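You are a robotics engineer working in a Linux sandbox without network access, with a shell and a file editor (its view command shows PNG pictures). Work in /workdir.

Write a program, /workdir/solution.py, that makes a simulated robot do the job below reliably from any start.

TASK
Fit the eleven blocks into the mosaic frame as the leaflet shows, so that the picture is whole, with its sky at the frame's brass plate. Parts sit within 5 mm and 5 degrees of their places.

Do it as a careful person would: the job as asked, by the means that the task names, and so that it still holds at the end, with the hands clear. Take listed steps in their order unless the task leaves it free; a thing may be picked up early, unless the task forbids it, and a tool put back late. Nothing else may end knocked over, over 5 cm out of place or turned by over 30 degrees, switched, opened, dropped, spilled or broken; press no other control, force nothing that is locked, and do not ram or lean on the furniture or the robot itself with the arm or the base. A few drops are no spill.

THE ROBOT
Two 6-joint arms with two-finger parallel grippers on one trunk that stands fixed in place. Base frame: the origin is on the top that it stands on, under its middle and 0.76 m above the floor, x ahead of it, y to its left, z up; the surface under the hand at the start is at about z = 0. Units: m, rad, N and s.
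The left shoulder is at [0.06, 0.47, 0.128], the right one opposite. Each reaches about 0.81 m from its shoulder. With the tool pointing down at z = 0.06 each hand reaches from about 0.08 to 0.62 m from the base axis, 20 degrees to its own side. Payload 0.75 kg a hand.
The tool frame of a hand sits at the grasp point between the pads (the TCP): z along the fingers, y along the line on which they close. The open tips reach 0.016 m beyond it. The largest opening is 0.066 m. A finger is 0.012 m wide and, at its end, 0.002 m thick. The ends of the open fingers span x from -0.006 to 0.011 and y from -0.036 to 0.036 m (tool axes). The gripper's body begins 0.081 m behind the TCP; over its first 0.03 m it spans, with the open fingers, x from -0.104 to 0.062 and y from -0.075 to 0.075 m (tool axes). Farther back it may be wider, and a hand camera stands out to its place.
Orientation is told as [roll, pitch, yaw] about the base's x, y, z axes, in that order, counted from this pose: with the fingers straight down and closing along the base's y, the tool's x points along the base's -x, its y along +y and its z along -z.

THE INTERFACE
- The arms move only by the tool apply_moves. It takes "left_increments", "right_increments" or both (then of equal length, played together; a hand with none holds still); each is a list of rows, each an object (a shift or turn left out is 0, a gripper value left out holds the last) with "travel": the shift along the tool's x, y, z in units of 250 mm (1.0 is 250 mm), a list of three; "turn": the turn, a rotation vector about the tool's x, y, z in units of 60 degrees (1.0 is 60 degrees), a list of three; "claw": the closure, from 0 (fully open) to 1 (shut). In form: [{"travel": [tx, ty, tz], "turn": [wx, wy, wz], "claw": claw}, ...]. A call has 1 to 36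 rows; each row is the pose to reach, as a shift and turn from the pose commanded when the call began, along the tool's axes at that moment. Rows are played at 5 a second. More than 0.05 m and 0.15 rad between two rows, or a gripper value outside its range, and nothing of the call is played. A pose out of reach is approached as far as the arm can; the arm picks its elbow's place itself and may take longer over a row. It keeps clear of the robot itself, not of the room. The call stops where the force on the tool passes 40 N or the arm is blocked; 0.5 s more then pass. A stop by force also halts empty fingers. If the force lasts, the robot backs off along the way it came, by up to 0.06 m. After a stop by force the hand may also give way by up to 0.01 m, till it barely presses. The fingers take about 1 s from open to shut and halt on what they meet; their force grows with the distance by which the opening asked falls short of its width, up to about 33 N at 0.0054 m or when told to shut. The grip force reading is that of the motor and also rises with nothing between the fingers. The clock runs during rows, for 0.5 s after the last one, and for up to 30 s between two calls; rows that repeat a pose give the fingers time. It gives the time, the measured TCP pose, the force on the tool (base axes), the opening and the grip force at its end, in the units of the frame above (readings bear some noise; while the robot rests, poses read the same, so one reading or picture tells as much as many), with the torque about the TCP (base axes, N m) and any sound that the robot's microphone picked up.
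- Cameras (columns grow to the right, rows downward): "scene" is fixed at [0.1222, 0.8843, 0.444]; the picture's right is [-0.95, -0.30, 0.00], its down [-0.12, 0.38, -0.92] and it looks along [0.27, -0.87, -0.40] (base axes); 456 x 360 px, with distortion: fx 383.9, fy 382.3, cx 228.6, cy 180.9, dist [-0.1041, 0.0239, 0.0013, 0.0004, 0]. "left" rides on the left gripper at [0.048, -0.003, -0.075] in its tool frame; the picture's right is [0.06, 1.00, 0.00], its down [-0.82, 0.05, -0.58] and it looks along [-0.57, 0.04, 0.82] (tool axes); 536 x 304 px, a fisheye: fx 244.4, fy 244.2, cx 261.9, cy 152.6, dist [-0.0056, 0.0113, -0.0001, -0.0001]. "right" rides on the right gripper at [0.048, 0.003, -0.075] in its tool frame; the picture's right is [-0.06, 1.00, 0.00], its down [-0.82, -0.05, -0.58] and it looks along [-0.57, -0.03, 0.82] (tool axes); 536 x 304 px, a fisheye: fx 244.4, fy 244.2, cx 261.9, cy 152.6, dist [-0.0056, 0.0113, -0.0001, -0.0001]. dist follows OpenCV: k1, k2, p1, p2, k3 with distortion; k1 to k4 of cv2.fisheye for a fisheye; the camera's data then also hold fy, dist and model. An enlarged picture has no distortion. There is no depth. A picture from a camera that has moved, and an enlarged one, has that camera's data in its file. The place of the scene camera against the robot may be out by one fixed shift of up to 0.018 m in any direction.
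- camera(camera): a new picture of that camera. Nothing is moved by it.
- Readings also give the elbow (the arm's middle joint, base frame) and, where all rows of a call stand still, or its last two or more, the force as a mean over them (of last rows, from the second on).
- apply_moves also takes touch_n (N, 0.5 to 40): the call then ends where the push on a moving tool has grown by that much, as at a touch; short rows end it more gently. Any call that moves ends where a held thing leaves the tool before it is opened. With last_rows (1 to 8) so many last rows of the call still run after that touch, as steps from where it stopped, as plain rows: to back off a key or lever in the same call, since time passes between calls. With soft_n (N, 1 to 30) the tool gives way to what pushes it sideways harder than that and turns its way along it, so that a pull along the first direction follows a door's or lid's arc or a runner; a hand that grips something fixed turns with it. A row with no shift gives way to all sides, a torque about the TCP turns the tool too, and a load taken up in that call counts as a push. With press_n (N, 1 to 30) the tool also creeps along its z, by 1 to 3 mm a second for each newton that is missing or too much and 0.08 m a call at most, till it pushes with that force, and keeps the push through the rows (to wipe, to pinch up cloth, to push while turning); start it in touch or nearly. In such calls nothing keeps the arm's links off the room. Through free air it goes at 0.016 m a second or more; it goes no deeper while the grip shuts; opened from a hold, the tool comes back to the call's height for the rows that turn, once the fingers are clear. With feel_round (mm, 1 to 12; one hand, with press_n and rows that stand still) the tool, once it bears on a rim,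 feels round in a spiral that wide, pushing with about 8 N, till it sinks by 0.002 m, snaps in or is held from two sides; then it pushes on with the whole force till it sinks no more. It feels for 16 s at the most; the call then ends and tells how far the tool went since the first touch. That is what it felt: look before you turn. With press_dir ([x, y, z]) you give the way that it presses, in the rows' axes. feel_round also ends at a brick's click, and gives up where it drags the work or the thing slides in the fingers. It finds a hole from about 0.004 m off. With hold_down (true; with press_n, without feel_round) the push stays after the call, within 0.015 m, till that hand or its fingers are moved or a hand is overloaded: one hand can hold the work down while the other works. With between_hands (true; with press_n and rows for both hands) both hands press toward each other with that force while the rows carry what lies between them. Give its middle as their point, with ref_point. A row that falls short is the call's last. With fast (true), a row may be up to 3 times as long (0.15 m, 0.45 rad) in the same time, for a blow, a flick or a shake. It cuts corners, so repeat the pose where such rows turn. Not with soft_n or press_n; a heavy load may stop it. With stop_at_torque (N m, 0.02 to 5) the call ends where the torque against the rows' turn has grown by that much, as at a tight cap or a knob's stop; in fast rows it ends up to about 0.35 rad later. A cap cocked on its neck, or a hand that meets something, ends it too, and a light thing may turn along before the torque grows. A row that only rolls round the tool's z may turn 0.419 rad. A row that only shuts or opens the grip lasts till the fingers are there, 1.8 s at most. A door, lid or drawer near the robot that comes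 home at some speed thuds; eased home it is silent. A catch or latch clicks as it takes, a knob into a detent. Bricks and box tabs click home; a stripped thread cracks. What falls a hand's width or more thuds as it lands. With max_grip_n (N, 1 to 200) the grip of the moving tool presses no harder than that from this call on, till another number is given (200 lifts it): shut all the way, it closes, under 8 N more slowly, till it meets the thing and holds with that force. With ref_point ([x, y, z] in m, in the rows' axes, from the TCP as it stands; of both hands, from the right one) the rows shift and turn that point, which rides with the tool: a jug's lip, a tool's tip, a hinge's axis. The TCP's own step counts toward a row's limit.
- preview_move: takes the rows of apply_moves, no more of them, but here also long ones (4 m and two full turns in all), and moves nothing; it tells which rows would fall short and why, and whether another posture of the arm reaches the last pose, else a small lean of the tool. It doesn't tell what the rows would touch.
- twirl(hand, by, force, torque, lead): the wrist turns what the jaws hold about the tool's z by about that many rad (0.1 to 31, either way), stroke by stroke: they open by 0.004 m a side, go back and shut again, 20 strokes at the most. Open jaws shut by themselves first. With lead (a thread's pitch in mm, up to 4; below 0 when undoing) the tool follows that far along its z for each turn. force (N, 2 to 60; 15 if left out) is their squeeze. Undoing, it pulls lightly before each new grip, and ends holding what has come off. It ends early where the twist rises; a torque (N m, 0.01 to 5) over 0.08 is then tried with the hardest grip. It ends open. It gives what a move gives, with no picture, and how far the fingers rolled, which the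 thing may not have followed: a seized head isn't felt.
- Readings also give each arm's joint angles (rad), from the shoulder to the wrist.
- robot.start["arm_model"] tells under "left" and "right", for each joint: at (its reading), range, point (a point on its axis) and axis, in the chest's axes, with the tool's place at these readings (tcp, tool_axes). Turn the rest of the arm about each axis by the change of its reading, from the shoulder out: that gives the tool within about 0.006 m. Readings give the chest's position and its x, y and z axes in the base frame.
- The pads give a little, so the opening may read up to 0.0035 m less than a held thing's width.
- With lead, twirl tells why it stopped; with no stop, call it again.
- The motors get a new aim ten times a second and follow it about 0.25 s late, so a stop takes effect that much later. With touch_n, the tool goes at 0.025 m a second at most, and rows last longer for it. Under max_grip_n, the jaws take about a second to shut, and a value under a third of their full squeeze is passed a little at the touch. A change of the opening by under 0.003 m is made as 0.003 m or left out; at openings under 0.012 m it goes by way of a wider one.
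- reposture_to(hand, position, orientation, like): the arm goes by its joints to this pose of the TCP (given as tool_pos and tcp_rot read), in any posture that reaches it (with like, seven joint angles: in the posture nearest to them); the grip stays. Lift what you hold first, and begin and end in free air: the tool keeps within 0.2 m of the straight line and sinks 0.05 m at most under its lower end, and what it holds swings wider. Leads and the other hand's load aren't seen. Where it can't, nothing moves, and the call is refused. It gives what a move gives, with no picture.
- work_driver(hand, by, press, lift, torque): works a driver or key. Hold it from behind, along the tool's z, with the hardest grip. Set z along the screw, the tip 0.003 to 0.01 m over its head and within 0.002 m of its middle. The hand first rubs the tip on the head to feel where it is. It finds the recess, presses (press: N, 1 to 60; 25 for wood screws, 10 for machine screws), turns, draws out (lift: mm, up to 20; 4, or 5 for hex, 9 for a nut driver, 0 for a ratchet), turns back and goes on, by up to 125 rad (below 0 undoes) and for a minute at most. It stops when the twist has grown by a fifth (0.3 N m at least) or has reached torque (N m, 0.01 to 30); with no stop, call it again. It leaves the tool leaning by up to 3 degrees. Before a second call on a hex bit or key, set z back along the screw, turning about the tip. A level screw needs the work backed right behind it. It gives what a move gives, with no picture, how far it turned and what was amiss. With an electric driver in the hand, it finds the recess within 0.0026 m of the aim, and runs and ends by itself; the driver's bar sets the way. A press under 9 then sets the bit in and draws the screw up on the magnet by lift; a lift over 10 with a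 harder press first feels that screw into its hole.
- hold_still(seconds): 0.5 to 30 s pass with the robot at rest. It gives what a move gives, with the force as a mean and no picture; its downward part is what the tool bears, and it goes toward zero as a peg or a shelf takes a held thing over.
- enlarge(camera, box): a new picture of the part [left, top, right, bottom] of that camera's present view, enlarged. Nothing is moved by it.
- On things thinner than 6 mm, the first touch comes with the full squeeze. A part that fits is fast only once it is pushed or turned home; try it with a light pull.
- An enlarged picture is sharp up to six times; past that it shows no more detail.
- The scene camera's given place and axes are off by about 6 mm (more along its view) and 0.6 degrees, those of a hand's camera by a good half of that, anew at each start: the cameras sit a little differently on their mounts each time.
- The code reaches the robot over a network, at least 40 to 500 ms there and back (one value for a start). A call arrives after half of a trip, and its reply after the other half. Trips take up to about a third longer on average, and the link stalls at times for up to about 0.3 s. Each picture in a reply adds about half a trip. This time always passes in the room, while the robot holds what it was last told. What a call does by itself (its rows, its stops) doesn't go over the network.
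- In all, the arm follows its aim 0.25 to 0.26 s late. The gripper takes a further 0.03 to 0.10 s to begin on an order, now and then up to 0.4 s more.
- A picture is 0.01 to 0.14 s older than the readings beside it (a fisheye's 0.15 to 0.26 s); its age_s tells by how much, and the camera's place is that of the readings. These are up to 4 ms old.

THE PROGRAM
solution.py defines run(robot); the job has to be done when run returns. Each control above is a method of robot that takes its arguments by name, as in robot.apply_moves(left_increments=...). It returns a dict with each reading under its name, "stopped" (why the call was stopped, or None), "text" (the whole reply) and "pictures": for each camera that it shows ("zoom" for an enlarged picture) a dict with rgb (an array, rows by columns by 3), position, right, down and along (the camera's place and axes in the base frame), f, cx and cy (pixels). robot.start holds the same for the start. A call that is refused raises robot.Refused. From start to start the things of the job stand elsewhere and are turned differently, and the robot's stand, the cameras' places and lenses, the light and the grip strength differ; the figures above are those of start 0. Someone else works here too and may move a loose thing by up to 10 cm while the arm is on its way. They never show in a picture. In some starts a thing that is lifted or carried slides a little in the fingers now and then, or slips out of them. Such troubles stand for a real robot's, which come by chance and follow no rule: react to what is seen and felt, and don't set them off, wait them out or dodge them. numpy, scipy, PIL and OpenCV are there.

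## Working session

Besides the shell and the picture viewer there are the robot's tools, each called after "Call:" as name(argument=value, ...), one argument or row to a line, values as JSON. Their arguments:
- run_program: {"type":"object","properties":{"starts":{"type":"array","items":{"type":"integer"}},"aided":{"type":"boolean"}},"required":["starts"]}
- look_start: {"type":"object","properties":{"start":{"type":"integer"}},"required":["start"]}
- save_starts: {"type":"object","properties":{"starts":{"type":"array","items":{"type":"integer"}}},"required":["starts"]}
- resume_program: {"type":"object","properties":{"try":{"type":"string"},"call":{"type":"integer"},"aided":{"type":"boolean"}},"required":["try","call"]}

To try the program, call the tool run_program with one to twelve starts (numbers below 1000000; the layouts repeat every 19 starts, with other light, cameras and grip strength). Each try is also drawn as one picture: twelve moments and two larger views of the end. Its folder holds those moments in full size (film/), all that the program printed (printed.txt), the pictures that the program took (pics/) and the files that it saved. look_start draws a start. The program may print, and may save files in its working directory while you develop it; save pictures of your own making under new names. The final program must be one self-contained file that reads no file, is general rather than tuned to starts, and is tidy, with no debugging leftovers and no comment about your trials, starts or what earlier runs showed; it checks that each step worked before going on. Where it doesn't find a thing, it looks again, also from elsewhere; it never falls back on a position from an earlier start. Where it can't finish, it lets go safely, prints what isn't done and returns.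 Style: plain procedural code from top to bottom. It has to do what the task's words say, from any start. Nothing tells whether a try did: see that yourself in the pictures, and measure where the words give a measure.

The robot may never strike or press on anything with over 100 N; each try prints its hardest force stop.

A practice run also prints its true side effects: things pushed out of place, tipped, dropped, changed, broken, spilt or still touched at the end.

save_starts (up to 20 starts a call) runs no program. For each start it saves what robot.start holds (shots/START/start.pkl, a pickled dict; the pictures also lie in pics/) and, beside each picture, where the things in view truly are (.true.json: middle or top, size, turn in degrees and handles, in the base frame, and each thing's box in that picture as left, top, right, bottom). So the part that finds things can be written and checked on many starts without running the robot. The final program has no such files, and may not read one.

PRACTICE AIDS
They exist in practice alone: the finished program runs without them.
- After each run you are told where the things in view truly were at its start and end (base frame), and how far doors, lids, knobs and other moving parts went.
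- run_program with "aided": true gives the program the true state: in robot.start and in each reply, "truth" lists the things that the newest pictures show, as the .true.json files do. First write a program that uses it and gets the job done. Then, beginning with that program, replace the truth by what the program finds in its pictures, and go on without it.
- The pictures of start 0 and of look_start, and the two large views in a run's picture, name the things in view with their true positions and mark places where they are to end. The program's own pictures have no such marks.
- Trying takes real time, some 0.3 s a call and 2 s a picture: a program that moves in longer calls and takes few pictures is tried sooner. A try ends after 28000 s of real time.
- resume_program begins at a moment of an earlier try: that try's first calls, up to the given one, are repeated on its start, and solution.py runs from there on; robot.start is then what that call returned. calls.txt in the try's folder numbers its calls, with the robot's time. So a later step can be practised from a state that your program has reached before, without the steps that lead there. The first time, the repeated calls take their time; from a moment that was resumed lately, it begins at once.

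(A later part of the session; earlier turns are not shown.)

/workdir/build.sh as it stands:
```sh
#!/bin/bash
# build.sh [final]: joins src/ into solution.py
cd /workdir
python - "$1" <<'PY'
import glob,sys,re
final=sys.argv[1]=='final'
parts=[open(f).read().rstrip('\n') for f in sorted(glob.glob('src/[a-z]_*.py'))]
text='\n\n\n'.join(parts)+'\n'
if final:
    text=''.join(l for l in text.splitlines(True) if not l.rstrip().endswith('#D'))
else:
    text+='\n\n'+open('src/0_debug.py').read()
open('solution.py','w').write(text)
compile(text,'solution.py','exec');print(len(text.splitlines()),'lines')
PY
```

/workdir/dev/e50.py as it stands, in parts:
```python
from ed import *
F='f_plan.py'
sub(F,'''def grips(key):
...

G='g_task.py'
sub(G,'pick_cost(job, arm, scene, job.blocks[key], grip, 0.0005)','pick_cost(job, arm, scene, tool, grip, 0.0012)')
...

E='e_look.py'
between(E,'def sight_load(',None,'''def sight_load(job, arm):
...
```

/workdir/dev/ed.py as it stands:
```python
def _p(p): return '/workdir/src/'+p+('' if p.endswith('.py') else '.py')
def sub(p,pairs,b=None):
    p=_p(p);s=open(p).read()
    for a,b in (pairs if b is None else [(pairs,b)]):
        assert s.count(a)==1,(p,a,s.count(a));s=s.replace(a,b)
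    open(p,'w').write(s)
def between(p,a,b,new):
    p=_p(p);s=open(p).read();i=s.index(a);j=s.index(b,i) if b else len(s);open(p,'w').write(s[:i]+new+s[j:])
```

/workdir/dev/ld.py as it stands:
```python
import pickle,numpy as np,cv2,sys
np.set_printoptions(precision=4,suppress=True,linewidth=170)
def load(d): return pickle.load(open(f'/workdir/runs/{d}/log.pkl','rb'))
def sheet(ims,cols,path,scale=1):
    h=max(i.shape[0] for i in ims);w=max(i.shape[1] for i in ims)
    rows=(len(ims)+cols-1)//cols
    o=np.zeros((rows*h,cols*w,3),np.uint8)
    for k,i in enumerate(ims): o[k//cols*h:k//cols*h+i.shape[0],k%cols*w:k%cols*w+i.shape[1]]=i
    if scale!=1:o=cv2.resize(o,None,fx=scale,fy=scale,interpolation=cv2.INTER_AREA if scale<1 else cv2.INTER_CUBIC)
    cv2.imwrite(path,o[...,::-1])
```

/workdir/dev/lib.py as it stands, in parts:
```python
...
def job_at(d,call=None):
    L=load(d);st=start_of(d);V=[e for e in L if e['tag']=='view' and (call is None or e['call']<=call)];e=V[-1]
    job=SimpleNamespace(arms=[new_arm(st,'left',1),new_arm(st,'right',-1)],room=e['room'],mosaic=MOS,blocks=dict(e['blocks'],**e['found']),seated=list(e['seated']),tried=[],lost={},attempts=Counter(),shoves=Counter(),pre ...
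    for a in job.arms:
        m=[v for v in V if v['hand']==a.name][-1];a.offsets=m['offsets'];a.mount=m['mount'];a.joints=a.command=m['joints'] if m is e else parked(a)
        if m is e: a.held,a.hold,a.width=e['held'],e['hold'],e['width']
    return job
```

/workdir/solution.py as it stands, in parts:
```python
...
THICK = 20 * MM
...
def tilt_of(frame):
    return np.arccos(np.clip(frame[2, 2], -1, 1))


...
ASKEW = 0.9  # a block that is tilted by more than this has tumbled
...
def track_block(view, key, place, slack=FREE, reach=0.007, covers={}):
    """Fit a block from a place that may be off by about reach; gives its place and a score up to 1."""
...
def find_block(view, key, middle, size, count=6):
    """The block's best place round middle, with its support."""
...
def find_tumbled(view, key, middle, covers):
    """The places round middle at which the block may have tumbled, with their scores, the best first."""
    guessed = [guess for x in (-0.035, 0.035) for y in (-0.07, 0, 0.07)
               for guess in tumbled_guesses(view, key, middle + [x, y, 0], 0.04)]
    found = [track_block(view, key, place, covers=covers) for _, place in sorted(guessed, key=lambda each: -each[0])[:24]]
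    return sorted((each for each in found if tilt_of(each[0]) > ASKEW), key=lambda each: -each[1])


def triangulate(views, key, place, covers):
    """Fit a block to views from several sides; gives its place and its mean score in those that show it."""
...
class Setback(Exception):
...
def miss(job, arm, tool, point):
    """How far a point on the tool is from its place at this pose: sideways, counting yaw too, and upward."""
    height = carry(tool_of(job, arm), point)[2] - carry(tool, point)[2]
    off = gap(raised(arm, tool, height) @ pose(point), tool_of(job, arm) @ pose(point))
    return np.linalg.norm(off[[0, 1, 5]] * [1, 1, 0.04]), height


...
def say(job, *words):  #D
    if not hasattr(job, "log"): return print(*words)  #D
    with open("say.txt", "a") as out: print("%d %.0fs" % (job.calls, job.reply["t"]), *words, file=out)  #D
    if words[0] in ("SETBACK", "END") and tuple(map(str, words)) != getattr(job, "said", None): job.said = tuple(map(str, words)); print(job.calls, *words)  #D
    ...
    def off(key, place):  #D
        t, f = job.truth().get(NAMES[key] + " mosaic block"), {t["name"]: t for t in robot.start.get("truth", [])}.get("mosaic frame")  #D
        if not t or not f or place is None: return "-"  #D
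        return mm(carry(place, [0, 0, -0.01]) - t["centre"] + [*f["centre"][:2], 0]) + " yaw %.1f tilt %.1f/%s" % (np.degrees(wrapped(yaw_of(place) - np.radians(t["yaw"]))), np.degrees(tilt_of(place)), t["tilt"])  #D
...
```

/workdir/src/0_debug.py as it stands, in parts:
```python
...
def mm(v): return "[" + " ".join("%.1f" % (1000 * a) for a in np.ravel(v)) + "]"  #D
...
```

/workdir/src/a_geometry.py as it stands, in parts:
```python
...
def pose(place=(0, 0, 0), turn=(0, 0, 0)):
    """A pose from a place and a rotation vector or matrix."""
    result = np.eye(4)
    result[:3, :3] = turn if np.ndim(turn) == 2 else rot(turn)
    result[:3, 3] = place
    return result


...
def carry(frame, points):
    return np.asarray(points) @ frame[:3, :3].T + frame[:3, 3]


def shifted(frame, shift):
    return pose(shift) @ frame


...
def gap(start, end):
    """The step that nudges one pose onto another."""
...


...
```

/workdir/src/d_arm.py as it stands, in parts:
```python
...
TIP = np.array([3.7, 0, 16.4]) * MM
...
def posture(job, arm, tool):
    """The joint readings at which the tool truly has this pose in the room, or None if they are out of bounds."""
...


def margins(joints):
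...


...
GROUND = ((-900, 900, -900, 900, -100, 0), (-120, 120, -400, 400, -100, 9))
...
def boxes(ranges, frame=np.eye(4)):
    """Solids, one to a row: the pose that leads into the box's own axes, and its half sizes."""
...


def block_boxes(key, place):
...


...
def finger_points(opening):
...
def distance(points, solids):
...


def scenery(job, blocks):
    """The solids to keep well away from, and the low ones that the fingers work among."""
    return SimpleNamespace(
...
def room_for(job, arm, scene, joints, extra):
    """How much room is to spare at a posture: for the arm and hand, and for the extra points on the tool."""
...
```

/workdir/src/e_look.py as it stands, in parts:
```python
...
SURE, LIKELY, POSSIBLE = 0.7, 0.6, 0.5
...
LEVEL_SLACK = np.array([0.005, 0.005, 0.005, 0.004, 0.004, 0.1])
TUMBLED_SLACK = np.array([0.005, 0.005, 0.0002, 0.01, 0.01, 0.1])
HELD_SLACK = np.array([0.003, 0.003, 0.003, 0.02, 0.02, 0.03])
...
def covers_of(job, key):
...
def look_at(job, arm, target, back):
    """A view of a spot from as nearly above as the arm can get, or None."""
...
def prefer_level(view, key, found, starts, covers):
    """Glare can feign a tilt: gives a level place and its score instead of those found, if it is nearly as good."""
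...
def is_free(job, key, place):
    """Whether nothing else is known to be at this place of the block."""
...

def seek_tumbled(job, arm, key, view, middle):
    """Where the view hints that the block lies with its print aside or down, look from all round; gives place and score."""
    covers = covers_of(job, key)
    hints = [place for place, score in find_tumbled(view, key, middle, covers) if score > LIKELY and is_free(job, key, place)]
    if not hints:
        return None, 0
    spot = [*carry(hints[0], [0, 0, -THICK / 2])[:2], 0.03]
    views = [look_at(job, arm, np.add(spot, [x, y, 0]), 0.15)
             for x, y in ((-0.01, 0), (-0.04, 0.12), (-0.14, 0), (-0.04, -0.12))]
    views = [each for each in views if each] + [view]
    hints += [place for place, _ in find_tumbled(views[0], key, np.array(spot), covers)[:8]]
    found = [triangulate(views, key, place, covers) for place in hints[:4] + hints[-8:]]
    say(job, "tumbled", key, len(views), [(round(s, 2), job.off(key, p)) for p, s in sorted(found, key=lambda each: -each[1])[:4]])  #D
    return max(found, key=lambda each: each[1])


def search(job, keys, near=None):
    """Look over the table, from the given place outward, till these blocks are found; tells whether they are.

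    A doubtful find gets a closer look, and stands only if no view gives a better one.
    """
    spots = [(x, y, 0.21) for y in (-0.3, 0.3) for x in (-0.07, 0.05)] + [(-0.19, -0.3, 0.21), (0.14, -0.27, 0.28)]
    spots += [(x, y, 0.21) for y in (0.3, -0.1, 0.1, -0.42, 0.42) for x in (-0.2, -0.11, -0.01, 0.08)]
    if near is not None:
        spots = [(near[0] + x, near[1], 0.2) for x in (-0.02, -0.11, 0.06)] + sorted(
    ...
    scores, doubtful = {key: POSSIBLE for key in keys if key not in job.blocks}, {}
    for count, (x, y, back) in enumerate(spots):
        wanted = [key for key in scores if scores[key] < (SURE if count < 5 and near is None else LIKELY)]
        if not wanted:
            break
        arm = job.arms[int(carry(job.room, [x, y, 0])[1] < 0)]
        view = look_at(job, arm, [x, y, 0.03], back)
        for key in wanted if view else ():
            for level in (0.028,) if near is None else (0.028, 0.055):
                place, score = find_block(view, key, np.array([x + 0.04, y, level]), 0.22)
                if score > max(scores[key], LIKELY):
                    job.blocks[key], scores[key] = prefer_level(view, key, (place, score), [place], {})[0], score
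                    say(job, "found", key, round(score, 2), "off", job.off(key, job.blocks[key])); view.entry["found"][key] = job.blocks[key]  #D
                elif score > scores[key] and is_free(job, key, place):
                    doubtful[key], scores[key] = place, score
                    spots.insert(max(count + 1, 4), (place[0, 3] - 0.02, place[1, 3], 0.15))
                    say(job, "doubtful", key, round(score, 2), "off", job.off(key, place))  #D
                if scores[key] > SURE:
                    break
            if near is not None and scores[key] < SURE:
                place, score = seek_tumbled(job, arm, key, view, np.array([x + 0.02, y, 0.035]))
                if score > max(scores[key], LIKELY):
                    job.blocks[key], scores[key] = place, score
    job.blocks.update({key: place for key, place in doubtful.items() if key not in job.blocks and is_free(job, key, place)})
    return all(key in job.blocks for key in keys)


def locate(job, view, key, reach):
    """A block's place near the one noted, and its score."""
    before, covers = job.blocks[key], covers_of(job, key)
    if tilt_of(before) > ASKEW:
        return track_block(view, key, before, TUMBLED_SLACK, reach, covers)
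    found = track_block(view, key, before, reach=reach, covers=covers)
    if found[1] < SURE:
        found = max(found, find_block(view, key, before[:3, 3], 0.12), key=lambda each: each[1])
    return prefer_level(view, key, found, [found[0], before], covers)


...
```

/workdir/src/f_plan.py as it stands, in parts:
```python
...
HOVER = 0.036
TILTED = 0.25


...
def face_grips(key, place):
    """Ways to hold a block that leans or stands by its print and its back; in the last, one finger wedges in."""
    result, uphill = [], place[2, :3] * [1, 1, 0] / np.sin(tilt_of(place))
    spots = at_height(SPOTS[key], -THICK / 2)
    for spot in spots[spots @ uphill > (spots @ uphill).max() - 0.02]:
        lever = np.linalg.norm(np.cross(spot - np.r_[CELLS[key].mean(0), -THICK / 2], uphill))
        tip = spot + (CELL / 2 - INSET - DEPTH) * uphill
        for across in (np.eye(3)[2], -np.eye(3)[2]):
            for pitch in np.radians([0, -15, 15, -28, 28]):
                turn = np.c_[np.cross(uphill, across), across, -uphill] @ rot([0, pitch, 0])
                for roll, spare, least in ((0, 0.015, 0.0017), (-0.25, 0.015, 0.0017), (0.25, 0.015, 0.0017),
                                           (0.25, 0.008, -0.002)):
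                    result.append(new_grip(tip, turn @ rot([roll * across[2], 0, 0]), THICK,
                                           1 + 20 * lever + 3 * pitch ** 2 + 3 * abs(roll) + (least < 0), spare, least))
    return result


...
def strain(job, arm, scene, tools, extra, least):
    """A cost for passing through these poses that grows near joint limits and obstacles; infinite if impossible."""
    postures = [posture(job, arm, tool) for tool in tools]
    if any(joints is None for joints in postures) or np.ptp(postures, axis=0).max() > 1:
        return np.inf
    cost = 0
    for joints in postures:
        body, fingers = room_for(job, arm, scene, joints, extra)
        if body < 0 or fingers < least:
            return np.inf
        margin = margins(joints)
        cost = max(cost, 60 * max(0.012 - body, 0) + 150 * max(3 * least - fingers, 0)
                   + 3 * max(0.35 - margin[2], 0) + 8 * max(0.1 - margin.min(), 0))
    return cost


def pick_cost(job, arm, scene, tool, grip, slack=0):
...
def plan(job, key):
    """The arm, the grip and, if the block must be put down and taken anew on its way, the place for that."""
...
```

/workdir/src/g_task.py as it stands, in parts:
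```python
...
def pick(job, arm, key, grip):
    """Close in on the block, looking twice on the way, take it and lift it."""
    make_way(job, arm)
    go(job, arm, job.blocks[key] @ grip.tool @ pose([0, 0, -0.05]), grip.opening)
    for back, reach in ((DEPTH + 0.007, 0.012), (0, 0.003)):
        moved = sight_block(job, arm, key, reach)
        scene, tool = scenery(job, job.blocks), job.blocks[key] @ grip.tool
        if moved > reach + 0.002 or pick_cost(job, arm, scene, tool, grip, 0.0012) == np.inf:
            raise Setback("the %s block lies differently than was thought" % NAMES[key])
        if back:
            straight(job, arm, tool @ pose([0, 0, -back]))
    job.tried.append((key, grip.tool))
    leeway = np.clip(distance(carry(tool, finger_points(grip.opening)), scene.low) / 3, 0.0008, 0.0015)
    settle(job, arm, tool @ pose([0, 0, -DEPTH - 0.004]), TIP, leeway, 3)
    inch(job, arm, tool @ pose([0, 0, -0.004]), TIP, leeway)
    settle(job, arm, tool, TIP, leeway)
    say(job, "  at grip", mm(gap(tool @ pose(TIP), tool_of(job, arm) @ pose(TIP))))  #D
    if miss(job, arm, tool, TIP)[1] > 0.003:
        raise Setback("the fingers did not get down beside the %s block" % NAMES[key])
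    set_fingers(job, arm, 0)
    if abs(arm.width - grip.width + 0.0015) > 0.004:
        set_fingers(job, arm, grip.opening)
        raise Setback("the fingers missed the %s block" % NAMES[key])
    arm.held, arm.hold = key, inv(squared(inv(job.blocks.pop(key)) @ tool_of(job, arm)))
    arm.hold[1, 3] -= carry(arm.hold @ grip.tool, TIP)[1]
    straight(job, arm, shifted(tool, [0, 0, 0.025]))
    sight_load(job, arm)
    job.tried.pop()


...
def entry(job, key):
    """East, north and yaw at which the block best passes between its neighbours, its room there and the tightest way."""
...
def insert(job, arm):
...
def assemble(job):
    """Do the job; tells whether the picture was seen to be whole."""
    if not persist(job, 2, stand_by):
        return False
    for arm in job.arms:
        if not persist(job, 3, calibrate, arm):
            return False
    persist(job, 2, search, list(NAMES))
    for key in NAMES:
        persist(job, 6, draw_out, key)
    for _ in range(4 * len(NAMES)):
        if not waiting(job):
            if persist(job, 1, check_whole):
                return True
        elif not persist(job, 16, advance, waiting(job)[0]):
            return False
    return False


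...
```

```bash
cd /workdir; ./build.sh; cd dev; cat lib.py; cat sv.py
```

```text
2118 lines
import pickle,time,sys,os,glob
for _f in sorted(glob.glob('/workdir/src/[a-z]_*.py'))+['/workdir/src/0_debug.py']: exec(compile(open(_f).read(),_f,'exec'))
from ld import load,sheet
campose=read_camera;readpose=read_tool
def draw(im,view,key,place,col,camera=None):
    camera=view.camera if camera is None else camera
    if key in NAMES: cv2.polylines(im,[np.int32(np.clip(project(view,carry(inv(camera)@place,at_height(outline(key),0))),-9999,9999)*16)],True,col,1,cv2.LINE_AA,4)
    else:
        for x,y in ((98.5,84.5),(112.5,98.5)):
            for a in project(view,carry(inv(camera)@place,at_height(walk(rectangle(-x,x,-y,y)*MM,.004)[0],RIM_Z))):cv2.circle(im,tuple(np.int32(np.clip(a,-9,999))),1,col,-1)
def start_of(d): return pickle.load(open('/workdir/shots/%d/start.pkl'%(int(d.split('start')[1])%19),'rb'))
def view_of(e,lens=None):
    v=new_view(e['picture'],e['camera']);hide_fingers(v,e['mount'],e['width'])
    vv,u=(np.indices(v.hidden.shape)-v.centre[::-1,None,None])/v.f;s=np.hypot(u,vv)+1e-9
    v.hidden[np.abs(152.6+244.4*np.arctan(s)*vv/s-152)>152]=1
    return v
MOS=pose(turn=[0,0,-np.pi/2])
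def shown(e):
    v=view_of(e);im=e['picture']['rgb'].copy();im[v.hidden>0]//=2
    for k,p in e['found'].items():
        if p is not None:draw(im,v,k,p,(255,0,255),e['frame_fit'].camera if 'frame_fit' in e and not e['held'] and e.get('frame_ok') else None)
    if 'frame_fit' in e:
        r=e['frame_fit']
        for k,p in r.places.items():draw(im,v,k,p,(0,255,0),r.camera)
    cv2.putText(im,'%d %s %s'%(e['call'],e['hand'],e['held'] or ''),(5,22),0,.7,(255,255,0),2);return im
def job_at(d,call=None):
    L=load(d);st=start_of(d);V=[e for e in L if e['tag']=='view' and (call is None or e['call']<=call)];e=V[-1]
    job=SimpleNamespace(arms=[new_arm(st,'left',1),new_arm(st,'right',-1)],room=e['room'],mosaic=MOS,blocks=dict(e['blocks'],**e['found']),seated=list(e['seated']),tried=[],lost={},attempts=Counter(),shoves=Counter(),presses=Counter())
    for a in job.arms:
        m=[v for v in V if v['hand']==a.name][-1];a.offsets=m['offsets'];a.mount=m['mount'];a.joints=a.command=m['joints'] if m is e else parked(a)
        if m is e: a.held,a.hold,a.width=e['held'],e['hold'],e['width']
    return job
from lib import *
L=load(sys.argv[1]);calls=[int(a) for a in sys.argv[2:] if '-' not in a]+[c for a in sys.argv[2:] if '-' in a for c in range(int(a.split('-')[0]),int(a.split('-')[1])+1)]
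ims=[shown(e) for e in L if e['tag']=='view' and e['call'] in calls]
cols=min(4,len(ims));sheet(ims,cols,'../v/a.png',min(1,1700/536/cols))
```

```bash
cd /workdir/dev; cat > t23.py <<'EOF'
from lib import *
for d in sys.argv[1:]:
    job=job_at(d,34)
    true=pose([0.129,-0.317,0.015],[0,np.radians(33),0])@pose([0,0,0.01])
    print(d,'est',mm(gap(true,job.blocks['m'])))
    job.blocks['m']=true
    ev=scenery(job,job.blocks);out=[]
    for g in face_grips('m',true):
        for a in job.arms:
            t=true@g.tool;c=pick_cost(job,a,ev,t,g)
            if c<np.inf: out.append((round(c+g.cost,2),round(c,2),a.name,mm(carry(g.tool,TIP)),t[:3,2].round(2),t[:3,0].round(2),g.opening,mm(room_for(job,a,ev,posture(job,a,t),finger_points(g.opening))),margins(posture(job,a,t)).round(2)))
    for o in sorted(out,key=lambda o:o[0]):print('  ',*o)
    t=time.time();plan(job,'m');print(time.time()-t)
EOF
python t23.py 032_start115 032_start134 032_start172; python sv.py 032_start134 27 28 29 30 31 32 33 34 35 36 37 40 44
```

```text
Traceback (most recent call last):
  File "/workdir/dev/t23.py", line 5, in <module>
    print(d,'est',mm(gap(true,job.blocks['m'])))
                              ~~~~~~~~~~^^^^^
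KeyError: 'm'
```

View /workdir/v/a.png

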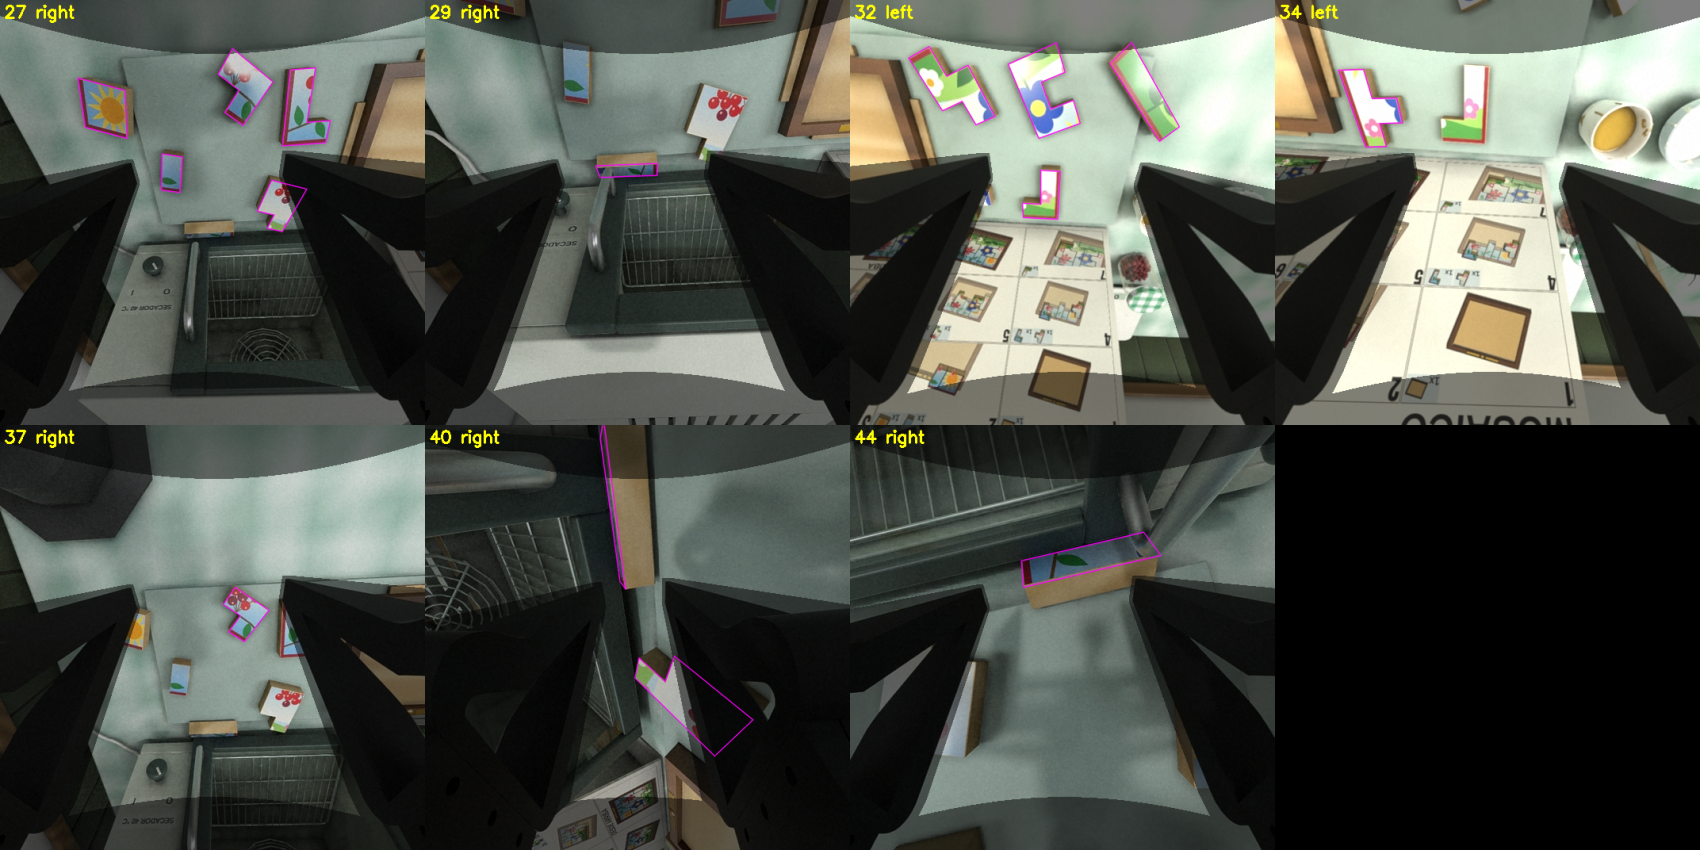

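```bash
cd /workdir/dev; sed -i "s/print(d,'est',mm(gap(true,job.blocks\['m'\])))/print(d,'est',mm(gap(true,job.blocks.get('m',true))))/" t23.py; python t23.py 032_start115 032_start134 032_start172
```

```text
032_start115 est [0.0 0.0 0.0 0.0 0.0 0.0]
0.6882779598236084
032_start134 est [-1.9 -1.6 4.5 20.5 -66.7 -15.4]
0.6798858642578125
032_start172 est [-1.0 -4.0 2.1 -19.1 -73.7 -19.1]
0.680150032043457
```

```bash
cd /workdir/dev; cat > t24.py <<'EOF'
from lib import *
job=job_at('032_start134',34)
true=pose([0.129,-0.317,0.015],[0,np.radians(33),0])@pose([0,0,0.01])
job.blocks['m']=true
ev=scenery(job,job.blocks);a=job.arms[1]
own=block_boxes('m',true);ground=boxes(GROUND)
for g in face_grips('m',true):
    if g.least>0: continue
    t=true@g.tool;rows=[]
    for tt in [t,t@pose([0,0,-.02]),t@pose([0,0,-.05]),shifted(t,[0,0,.025])]:
        j=posture(job,a,tt)
        rows.append('  --   ' if j is None else mm(room_for(job,a,ev,j,finger_points(g.opening))))
    f=carry(t,finger_points(g.opening));j=posture(job,a,t)
    print(mm(carry(g.tool,TIP)),t[:3,2].round(2),t[:3,0].round(2),*rows,'own',mm(distance(f,own)),'gr',mm(distance(f,ground)),'tall',mm(distance(f,ev.tall)),None if j is None else margins(j).round(2))
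EOF
python t24.py
```

```text
[-5.0 0.0 -10.0] [ 0.68  0.   -0.74] [0. 1. 0.] [-10.4 -8.3] [-10.4 -8.3]   --      --    own [2.8] gr [-2.1] tall [-6.3] [0.77 0.94 0.64 0.28 0.04 0.23]
[-5.0 0.0 -10.0] [ 0.65 -0.25 -0.72] [ 0.22  0.97 -0.14] [-9.4 -4.8] [-4.4 1.4] [13.4 13.7]   --    own [2.3] gr [-2.9] tall [-2.8] [0.64 0.86 0.78 0.59 0.38 0.1 ]
[-5.0 0.0 -10.0] [ 0.65  0.25 -0.72] [-0.22  0.97  0.14]   --      --      --      --    own [2.2] gr [-2.9] tall [-6.1] None
[-5.0 0.0 -10.0] [ 0.58 -0.45 -0.67] [ 0.39  0.88 -0.26] [1.8 -3.7] [13.6 9.1] [23.6 24.5] [1.9 2.6] own [2.0] gr [-3.7] tall [6.6] [0.57 0.74 0.93 0.73 0.65 0.08]
[-5.0 0.0 -10.0] [ 0.58  0.45 -0.67] [-0.39  0.88  0.26]   --    [-12.9 -8.1] [6.1 -5.0] [-14.9 -10.2] own [1.9] gr [-3.7] tall [-8.1] None
[-5.0 0.0 -10.0] [ 0.68  0.   -0.74] [ 0. -1.  0.] [-13.7 -7.3] [-13.2 -6.3] [7.1 1.9] [-13.7 -7.3] own [2.8] gr [-2.1] tall [-5.3] [0.75 0.94 0.66 0.31 0.06 2.62]
[-5.0 0.0 -10.0] [ 0.65  0.25 -0.72] [ 0.22 -0.97 -0.14]   --      --      --      --    own [2.3] gr [-2.9] tall [-3.9] None
[-5.0 0.0 -10.0] [ 0.65 -0.25 -0.72] [-0.22 -0.97  0.14] [-2.2 -2.9] [2.8 7.3] [16.8 14.7] [-2.2 -0.5] own [2.2] gr [-2.9] tall [1.5] [0.62 0.84 0.8  0.6  0.39 2.75]
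[-5.0 0.0 -10.0] [ 0.58  0.45 -0.67] [ 0.39 -0.88 -0.26]   --    [-10.0 -10.0] [7.5 -4.5] [-15.5 -8.6] own [2.0] gr [-3.7] tall [-4.6] None
[-5.0 0.0 -10.0] [ 0.58 -0.45 -0.67] [-0.39 -0.88  0.26] [-1.0 -3.7] [9.0 9.1] [21.4 24.5] [-1.0 3.6] own [1.9] gr [-3.7] tall [7.9] [0.56 0.72 0.96 0.74 0.66 2.77]
[-5.0 14.0 -10.0] [ 0.68  0.   -0.74] [0. 1. 0.] [-13.7 -5.7] [-13.2 0.3]   --      --    own [2.8] gr [-2.1] tall [-3.7] [0.73 0.93 0.67 0.34 0.07 0.2 ]
[-5.0 14.0 -10.0] [ 0.65 -0.25 -0.72] [ 0.22  0.97 -0.14] [4.6 -2.9] [9.6 10.2] [23.1 27.2]   --    own [2.3] gr [-2.9] tall [8.5] [0.6  0.84 0.81 0.62 0.4  0.09]
[-5.0 14.0 -10.0] [ 0.65  0.25 -0.72] [-0.22  0.97  0.14]   --      --      --      --    own [2.2] gr [-2.9] tall [-6.3] None
[-5.0 14.0 -10.0] [ 0.58 -0.45 -0.67] [ 0.39  0.88 -0.26] [1.8 -3.7] [7.8 9.1] [20.6 27.3]   --    own [2.0] gr [-3.7] tall [7.9] [0.54 0.72 0.97 0.76 0.68 0.07]
[-5.0 14.0 -10.0] [ 0.58  0.45 -0.67] [-0.39  0.88  0.26]   --    [-13.9 -6.8] [1.7 -7.2] [-15.5 -7.9] own [1.9] gr [-3.7] tall [-3.4] None
[-5.0 14.0 -10.0] [ 0.68  0.   -0.74] [ 0. -1.  0.] [-6.3 -2.1] [-6.3 2.9] [7.2 13.9] [-6.3 -1.3] own [2.8] gr [-2.1] tall [0.7] [0.71 0.92 0.69 0.36 0.08 2.65]
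[-5.0 14.0 -10.0] [ 0.65  0.25 -0.72] [ 0.22 -0.97 -0.14]   --      --      --      --    own [2.3] gr [-2.9] tall [-5.5] None
[-5.0 14.0 -10.0] [ 0.65 -0.25 -0.72] [-0.22 -0.97  0.14] [8.1 -2.9] [16.8 10.2] [28.4 28.7] [8.9 6.5] own [2.2] gr [-2.9] tall [8.5] [0.59 0.82 0.83 0.63 0.41 2.76]
[-5.0 14.0 -10.0] [ 0.58  0.45 -0.67] [ 0.39 -0.88 -0.26]   --      --    [0.8 -6.5] [-14.2 -10.6] own [2.0] gr [-3.7] tall [-5.0] None
[-5.0 14.0 -10.0] [ 0.58 -0.45 -0.67] [-0.39 -0.88  0.26] [-4.2 -3.7] [4.7 9.1] [20.6 23.6] [-1.0 5.8] own [1.9] gr [-3.7] tall [7.9] [0.53 0.7  1.   0.76 0.68 2.78]
[-5.0 -14.0 -10.0] [ 0.68  0.   -0.74] [0. 1. 0.] [-9.6 -9.2] [-9.6 -8.2]   --      --    own [2.8] gr [-2.1] tall [-7.2] [0.81 0.96 0.62 0.22 0.02 0.26]
[-5.0 -14.0 -10.0] [ 0.65 -0.25 -0.72] [ 0.22  0.97 -0.14] [-11.5 -4.4] [-9.2 -9.4] [10.3 0.3]   --    own [2.3] gr [-2.9] tall [-2.4] [0.67 0.87 0.74 0.56 0.35 0.11]
[-5.0 -14.0 -10.0] [ 0.65  0.25 -0.72] [-0.22  0.97  0.14]   --      --      --      --    own [2.2] gr [-2.9] tall [-1.6] None
[-5.0 -14.0 -10.0] [ 0.58 -0.45 -0.67] [ 0.39  0.88 -0.26] [-6.8 -8.2] [2.3 -1.4] [20.5 10.5] [-6.8 -10.5] own [2.0] gr [-3.7] tall [-6.2] [0.59 0.76 0.89 0.71 0.63 0.08]
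[-5.0 -14.0 -10.0] [ 0.58  0.45 -0.67] [-0.39  0.88  0.26] [-10.3 -9.4] [-1.2 -6.6] [16.0 0.8] [-10.3 -9.4] own [1.9] gr [-3.7] tall [-7.4] [1.14 0.94 0.58 0.03 0.1  2.58]
[-5.0 -14.0 -10.0] [ 0.68  0.   -0.74] [ 0. -1.  0.] [-17.0 -3.8] [-13.2 -4.0] [7.1 -2.3] [-17.0 -6.5] own [2.8] gr [-2.1] tall [-1.8] [0.79 0.95 0.63 0.25 0.03 2.59]
[-5.0 -14.0 -10.0] [ 0.65  0.25 -0.72] [ 0.22 -0.97 -0.14]   --      --      --      --    own [2.3] gr [-2.9] tall [-7.8] None
[-5.0 -14.0 -10.0] [ 0.65 -0.25 -0.72] [-0.22 -0.97  0.14] [-16.2 -10.6] [-10.8 -6.6] [9.2 0.7] [-16.2 -10.7] own [2.2] gr [-2.9] tall [-8.6] [0.66 0.86 0.76 0.57 0.36 2.73]
[-5.0 -14.0 -10.0] [ 0.58  0.45 -0.67] [ 0.39 -0.88 -0.26] [-16.8 -5.1] [-7.7 -9.4] [12.8 0.8] [-16.8 -10.8] own [2.0] gr [-3.7] tall [-3.1] [1.12 0.95 0.57 0.   0.09 0.26]
[-5.0 -14.0 -10.0] [ 0.58 -0.45 -0.67] [-0.39 -0.88  0.26] [-1.0 -3.7] [8.8 1.1] [24.9 10.5] [-1.0 -8.0] own [1.9] gr [-3.7] tall [-0.6] [0.59 0.74 0.92 0.71 0.63 2.76]
[-5.0 28.0 -10.0] [ 0.68  0.   -0.74] [0. 1. 0.] [0.3 -2.1] [0.3 9.4]   --      --    own [2.8] gr [-2.1] tall [9.4] [0.69 0.91 0.7  0.39 0.09 0.18]
[-5.0 28.0 -10.0] [ 0.65 -0.25 -0.72] [ 0.22  0.97 -0.14] [9.1 -2.9] [23.3 10.2] [30.0 32.9]   --    own [2.3] gr [-2.9] tall [8.5] [0.57 0.81 0.85 0.65 0.43 0.08]
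[-5.0 28.0 -10.0] [ 0.65  0.25 -0.72] [-0.22  0.97  0.14]   --      --      --      --    own [2.2] gr [-2.9] tall [-3.2] None
[-5.0 28.0 -10.0] [ 0.58 -0.45 -0.67] [ 0.39  0.88 -0.26] [-7.0 -3.7] [8.1 8.2] [20.7 19.1]   --    own [2.0] gr [-3.7] tall [7.9] [0.51 0.7  1.01 0.78 0.7  0.06]
[-5.0 28.0 -10.0] [ 0.58  0.45 -0.67] [-0.39  0.88  0.26]   --      --    [-2.2 -4.8]   --    own [1.9] gr [-3.7] tall [-6.2] None
[-5.0 28.0 -10.0] [ 0.68  0.   -0.74] [ 0. -1.  0.] [7.7 -2.1] [7.7 11.3] [13.8 25.8] [7.7 7.4] own [2.8] gr [-2.1] tall [9.4] [0.67 0.9  0.72 0.41 0.11 2.67]
[-5.0 28.0 -10.0] [ 0.65  0.25 -0.72] [ 0.22 -0.97 -0.14]   --      --      --      --    own [2.3] gr [-2.9] tall [-2.3] None
[-5.0 28.0 -10.0] [ 0.65 -0.25 -0.72] [-0.22 -0.97  0.14] [5.9 -2.9] [19.1 10.2] [26.6 31.2] [8.9 6.5] own [2.2] gr [-2.9] tall [8.5] [0.56 0.8  0.87 0.66 0.44 2.77]
[-5.0 28.0 -10.0] [ 0.58  0.45 -0.67] [ 0.39 -0.88 -0.26]   --      --    [-4.9 -3.1]   --    own [2.0] gr [-3.7] tall [-7.9] None
[-5.0 28.0 -10.0] [ 0.58 -0.45 -0.67] [-0.39 -0.88  0.26] [-8.9 -3.7] [6.1 2.6] [20.8 17.1] [-1.0 5.8] own [2.0] gr [-3.7] tall [7.9] [0.51 0.68 1.04 0.79 0.71 2.79]
[-5.0 -28.0 -10.0] [ 0.68  0.   -0.74] [0. 1. 0.]   --    [-13.0 -8.0]   --      --    own [2.8] gr [-2.1] tall [-2.7] None
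[-5.0 -28.0 -10.0] [ 0.65 -0.25 -0.72] [ 0.22  0.97 -0.14] [-15.3 -8.2] [-13.0 -10.9] [6.5 -2.4]   --    own [2.3] gr [-2.9] tall [-6.2] [0.7  0.89 0.71 0.52 0.33 0.12]
[-5.0 -28.0 -10.0] [ 0.65  0.25 -0.72] [-0.22  0.97  0.14]   --      --      --      --    own [2.2] gr [-2.9] tall [-5.4] None
[-5.0 -28.0 -10.0] [ 0.58 -0.45 -0.67] [ 0.39  0.88 -0.26] [-13.2 -5.9] [-10.0 -7.6] [10.4 -3.1] [-13.2 -10.9] own [2.0] gr [-3.7] tall [-3.9] [0.62 0.78 0.86 0.68 0.6  0.09]
[-5.0 -28.0 -10.0] [ 0.58  0.45 -0.67] [-0.39  0.88  0.26] [-7.2 -3.9] [7.0 2.8] [11.9 14.5] [-1.0 -5.5] own [2.0] gr [-3.7] tall [-1.9] [1.19 0.94 0.57 0.08 0.13 2.6 ]
[-5.0 -28.0 -10.0] [ 0.68  0.   -0.74] [ 0. -1.  0.] [-13.6 -5.2] [-13.2 -5.2] [7.1 -2.3] [-13.6 -7.7] own [2.8] gr [-2.1] tall [-3.2] [0.83 0.97 0.61 0.19 0.01 2.56]
[-5.0 -28.0 -10.0] [ 0.65  0.25 -0.72] [ 0.22 -0.97 -0.14]   --      --      --      --    own [2.3] gr [-2.9] tall [-6.4] None
[-5.0 -28.0 -10.0] [ 0.65 -0.25 -0.72] [-0.22 -0.97  0.14] [-13.5 -7.6] [-8.8 -6.9] [6.7 -2.5] [-13.5 -10.9] own [2.2] gr [-2.9] tall [-5.6] [0.69 0.88 0.73 0.54 0.34 2.72]
[-5.0 -28.0 -10.0] [ 0.58  0.45 -0.67] [ 0.39 -0.88 -0.26] [-5.3 -4.2] [3.5 2.6] [23.9 14.5] [-2.8 -6.5] own [2.0] gr [-3.7] tall [-2.2] [1.17 0.95 0.56 0.06 0.12 0.25]
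[-5.0 -28.0 -10.0] [ 0.58 -0.45 -0.67] [-0.39 -0.88  0.26] [-14.3 -6.8] [-5.2 -10.6] [12.7 -2.6] [-14.3 -9.6] own [1.9] gr [-3.7] tall [-4.8] [0.61 0.77 0.88 0.69 0.61 2.75]
```

```bash
cd /workdir/dev; cat > e51.py <<'EOF'
from ed import *
E='e_look.py'
between(E,'def seek_tumbled(','def search(','''def look_round(job, arm, key, hints, fallen):
    """Look from all sides at a block that is not level; gives the likeliest place that the hints lead to, and its score."""
    spot, covers = np.r_[carry(hints[0], [0, 0, -THICK / 2])[:2], 0.03], covers_of(job, key)
    views = [look_at(job, arm, spot + [x, y, 0], 0.15) for x, y in ((-0.01, 0), (-0.04, 0.12), (-0.14, 0), (-0.04, -0.12))]
    views = [view for view in views if view]
    if fallen and views:
        hints = hints[:4] + [place for place, _ in find_tumbled(views[0], key, spot, covers)[:8]]
    found = [triangulate(views, key, place, covers) for place in hints]
    say(job, "round", key, len(views), *["%.2f %s;" % (s, job.off(key, p)) for p, s in sorted(found, key=lambda each: -each[1])[:3]])  #D
    return max(found, key=lambda each: each[1])


def spot_block(job, arm, view, key, middle, fallen):
    """The block's likeliest place round middle, and its score; one that has fallen may lie high or any way up."""
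    place, score = find_block(view, key, middle, 0.22)
    if fallen and score < SURE:
        place, score = max((place, score), find_block(view, key, middle + [0, 0, 0.027], 0.22), key=lambda each: each[1])
    place = prefer_level(view, key, (place, score), [place], {})[0]
    hints = [place] if score > POSSIBLE and tilt_of(place) > TILTED else []
    if fallen and score < SURE:
        hints += [hint for hint, mark in find_tumbled(view, key, middle - [0.02, 0, 0], covers_of(job, key)) if mark > LIKELY]
    hints = [hint for hint in hints if is_free(job, key, hint)]
    closer = look_round(job, arm, key, hints, fallen) if hints else (place, 0)
    return closer if closer[1] > (POSSIBLE if tilt_of(place) > TILTED else score) else (place, score)


''')
between(E,'''            for level in (0.028,)''','''    job.blocks.update({key: place''','''            place, score = spot_block(job, arm, view, key, np.array([x + 0.04, y, 0.028]), near is not None)
            if score > max(scores[key], LIKELY):
                job.blocks[key], scores[key] = place, score
                say(job, "found", key, round(score, 2), "off", job.off(key, job.blocks[key])); view.entry["found"][key] = job.blocks[key]  #D
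            elif score > scores[key] and is_free(job, key, place):
                doubtful[key], scores[key] = place, score
                spots.insert(max(count + 1, 4), (place[0, 3] - 0.02, place[1, 3], 0.15))
                say(job, "doubtful", key, round(score, 2), "off", job.off(key, place))  #D
''')
sub(E,'''    if tilt_of(before) > ASKEW:
        return track_block(view, key, before, TUMBLED_SLACK, reach, covers)
''','''    if tilt_of(before) > TILTED:
        found = track_block(view, key, before, TILTED_SLACK, reach, covers)
        if found[1] > LIKELY or tilt_of(before) > ASKEW:
            return found
''')
sub(E,'TUMBLED_SLACK = np.array([0.005, 0.005, 0.0002, 0.01, 0.01, 0.1])','TILTED = 0.25\nTILTED_SLACK = np.array([0.005, 0.005, 0.0002, 0.004, 0.004, 0.02])')
sub('f_plan.py','TILTED = 0.25\n','')
sub('f_plan.py','(0.25, 0.008, -0.002)','(0.25, 0.008, -0.005)')
sub('f_plan.py','''                for roll, spare, least in ((0, 0.015, 0.0017), (-0.25, 0.015, 0.0017), (0.25, 0.015, 0.0017),
                                           (0.25, 0.008, -0.005)):
''','''                for roll, spare, least in [(roll, 0.015 + 0.01 * abs(roll), 0.0017) for roll in (0, -0.25, 0.25, -0.5, 0.5)
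                                           ] + [(0.25, 0.008, -0.005)]:
''')
sub('g_task.py','if miss(job, arm, tool, TIP)[1] > 0.003:','if miss(job, arm, tool, TIP)[1] > 0.0047 - grip.least:')
sub('f_plan.py','''150 * max(3 * least - fingers, 0)''','''150 * max(3 * least - fingers, 0)''')
EOF
python e51.py; cd ..; ./build.sh; sed -i 's/for _ in range(4 \* len(NAMES)):/for _ in range(0):/' solution.py; cd dev; python t23.py 032_start134
```

```text
2123 lines
032_start134 est [-1.9 -1.6 4.5 20.5 -66.7 -15.4]
   3.47 0.24 right [-5.0 14.0 -10.0] [ 0.65 -0.25 -0.72] [-0.22 -0.97  0.14] 0.028 [8.1 -2.9] [0.59 0.82 0.83 0.63 0.41 2.76]
   3.57 0.26 right [-5.0 28.0 -10.0] [ 0.68  0.   -0.74] [ 0. -1.  0.] 0.028 [7.7 -2.1] [0.67 0.9  0.72 0.41 0.11 2.67]
   3.88 0.36 right [-5.0 28.0 -10.0] [ 0.65 -0.25 -0.72] [-0.22 -0.97  0.14] 0.028 [5.9 -2.9] [0.56 0.8  0.87 0.66 0.44 2.77]
   4.87 1.41 right [-5.0 0.0 -10.0] [ 0.58 -0.45 -0.67] [ 0.39  0.88 -0.26] 0.028 [1.8 -3.7] [0.57 0.74 0.93 0.73 0.65 0.08]
plan m right cost 5.28 at [-5.0 14.0 -10.0] width 0.02 yaw 75 pitch 0 stage [-180.0 -240.0 20.0 0.0 0.0 2618.0]
2.4729552268981934
```

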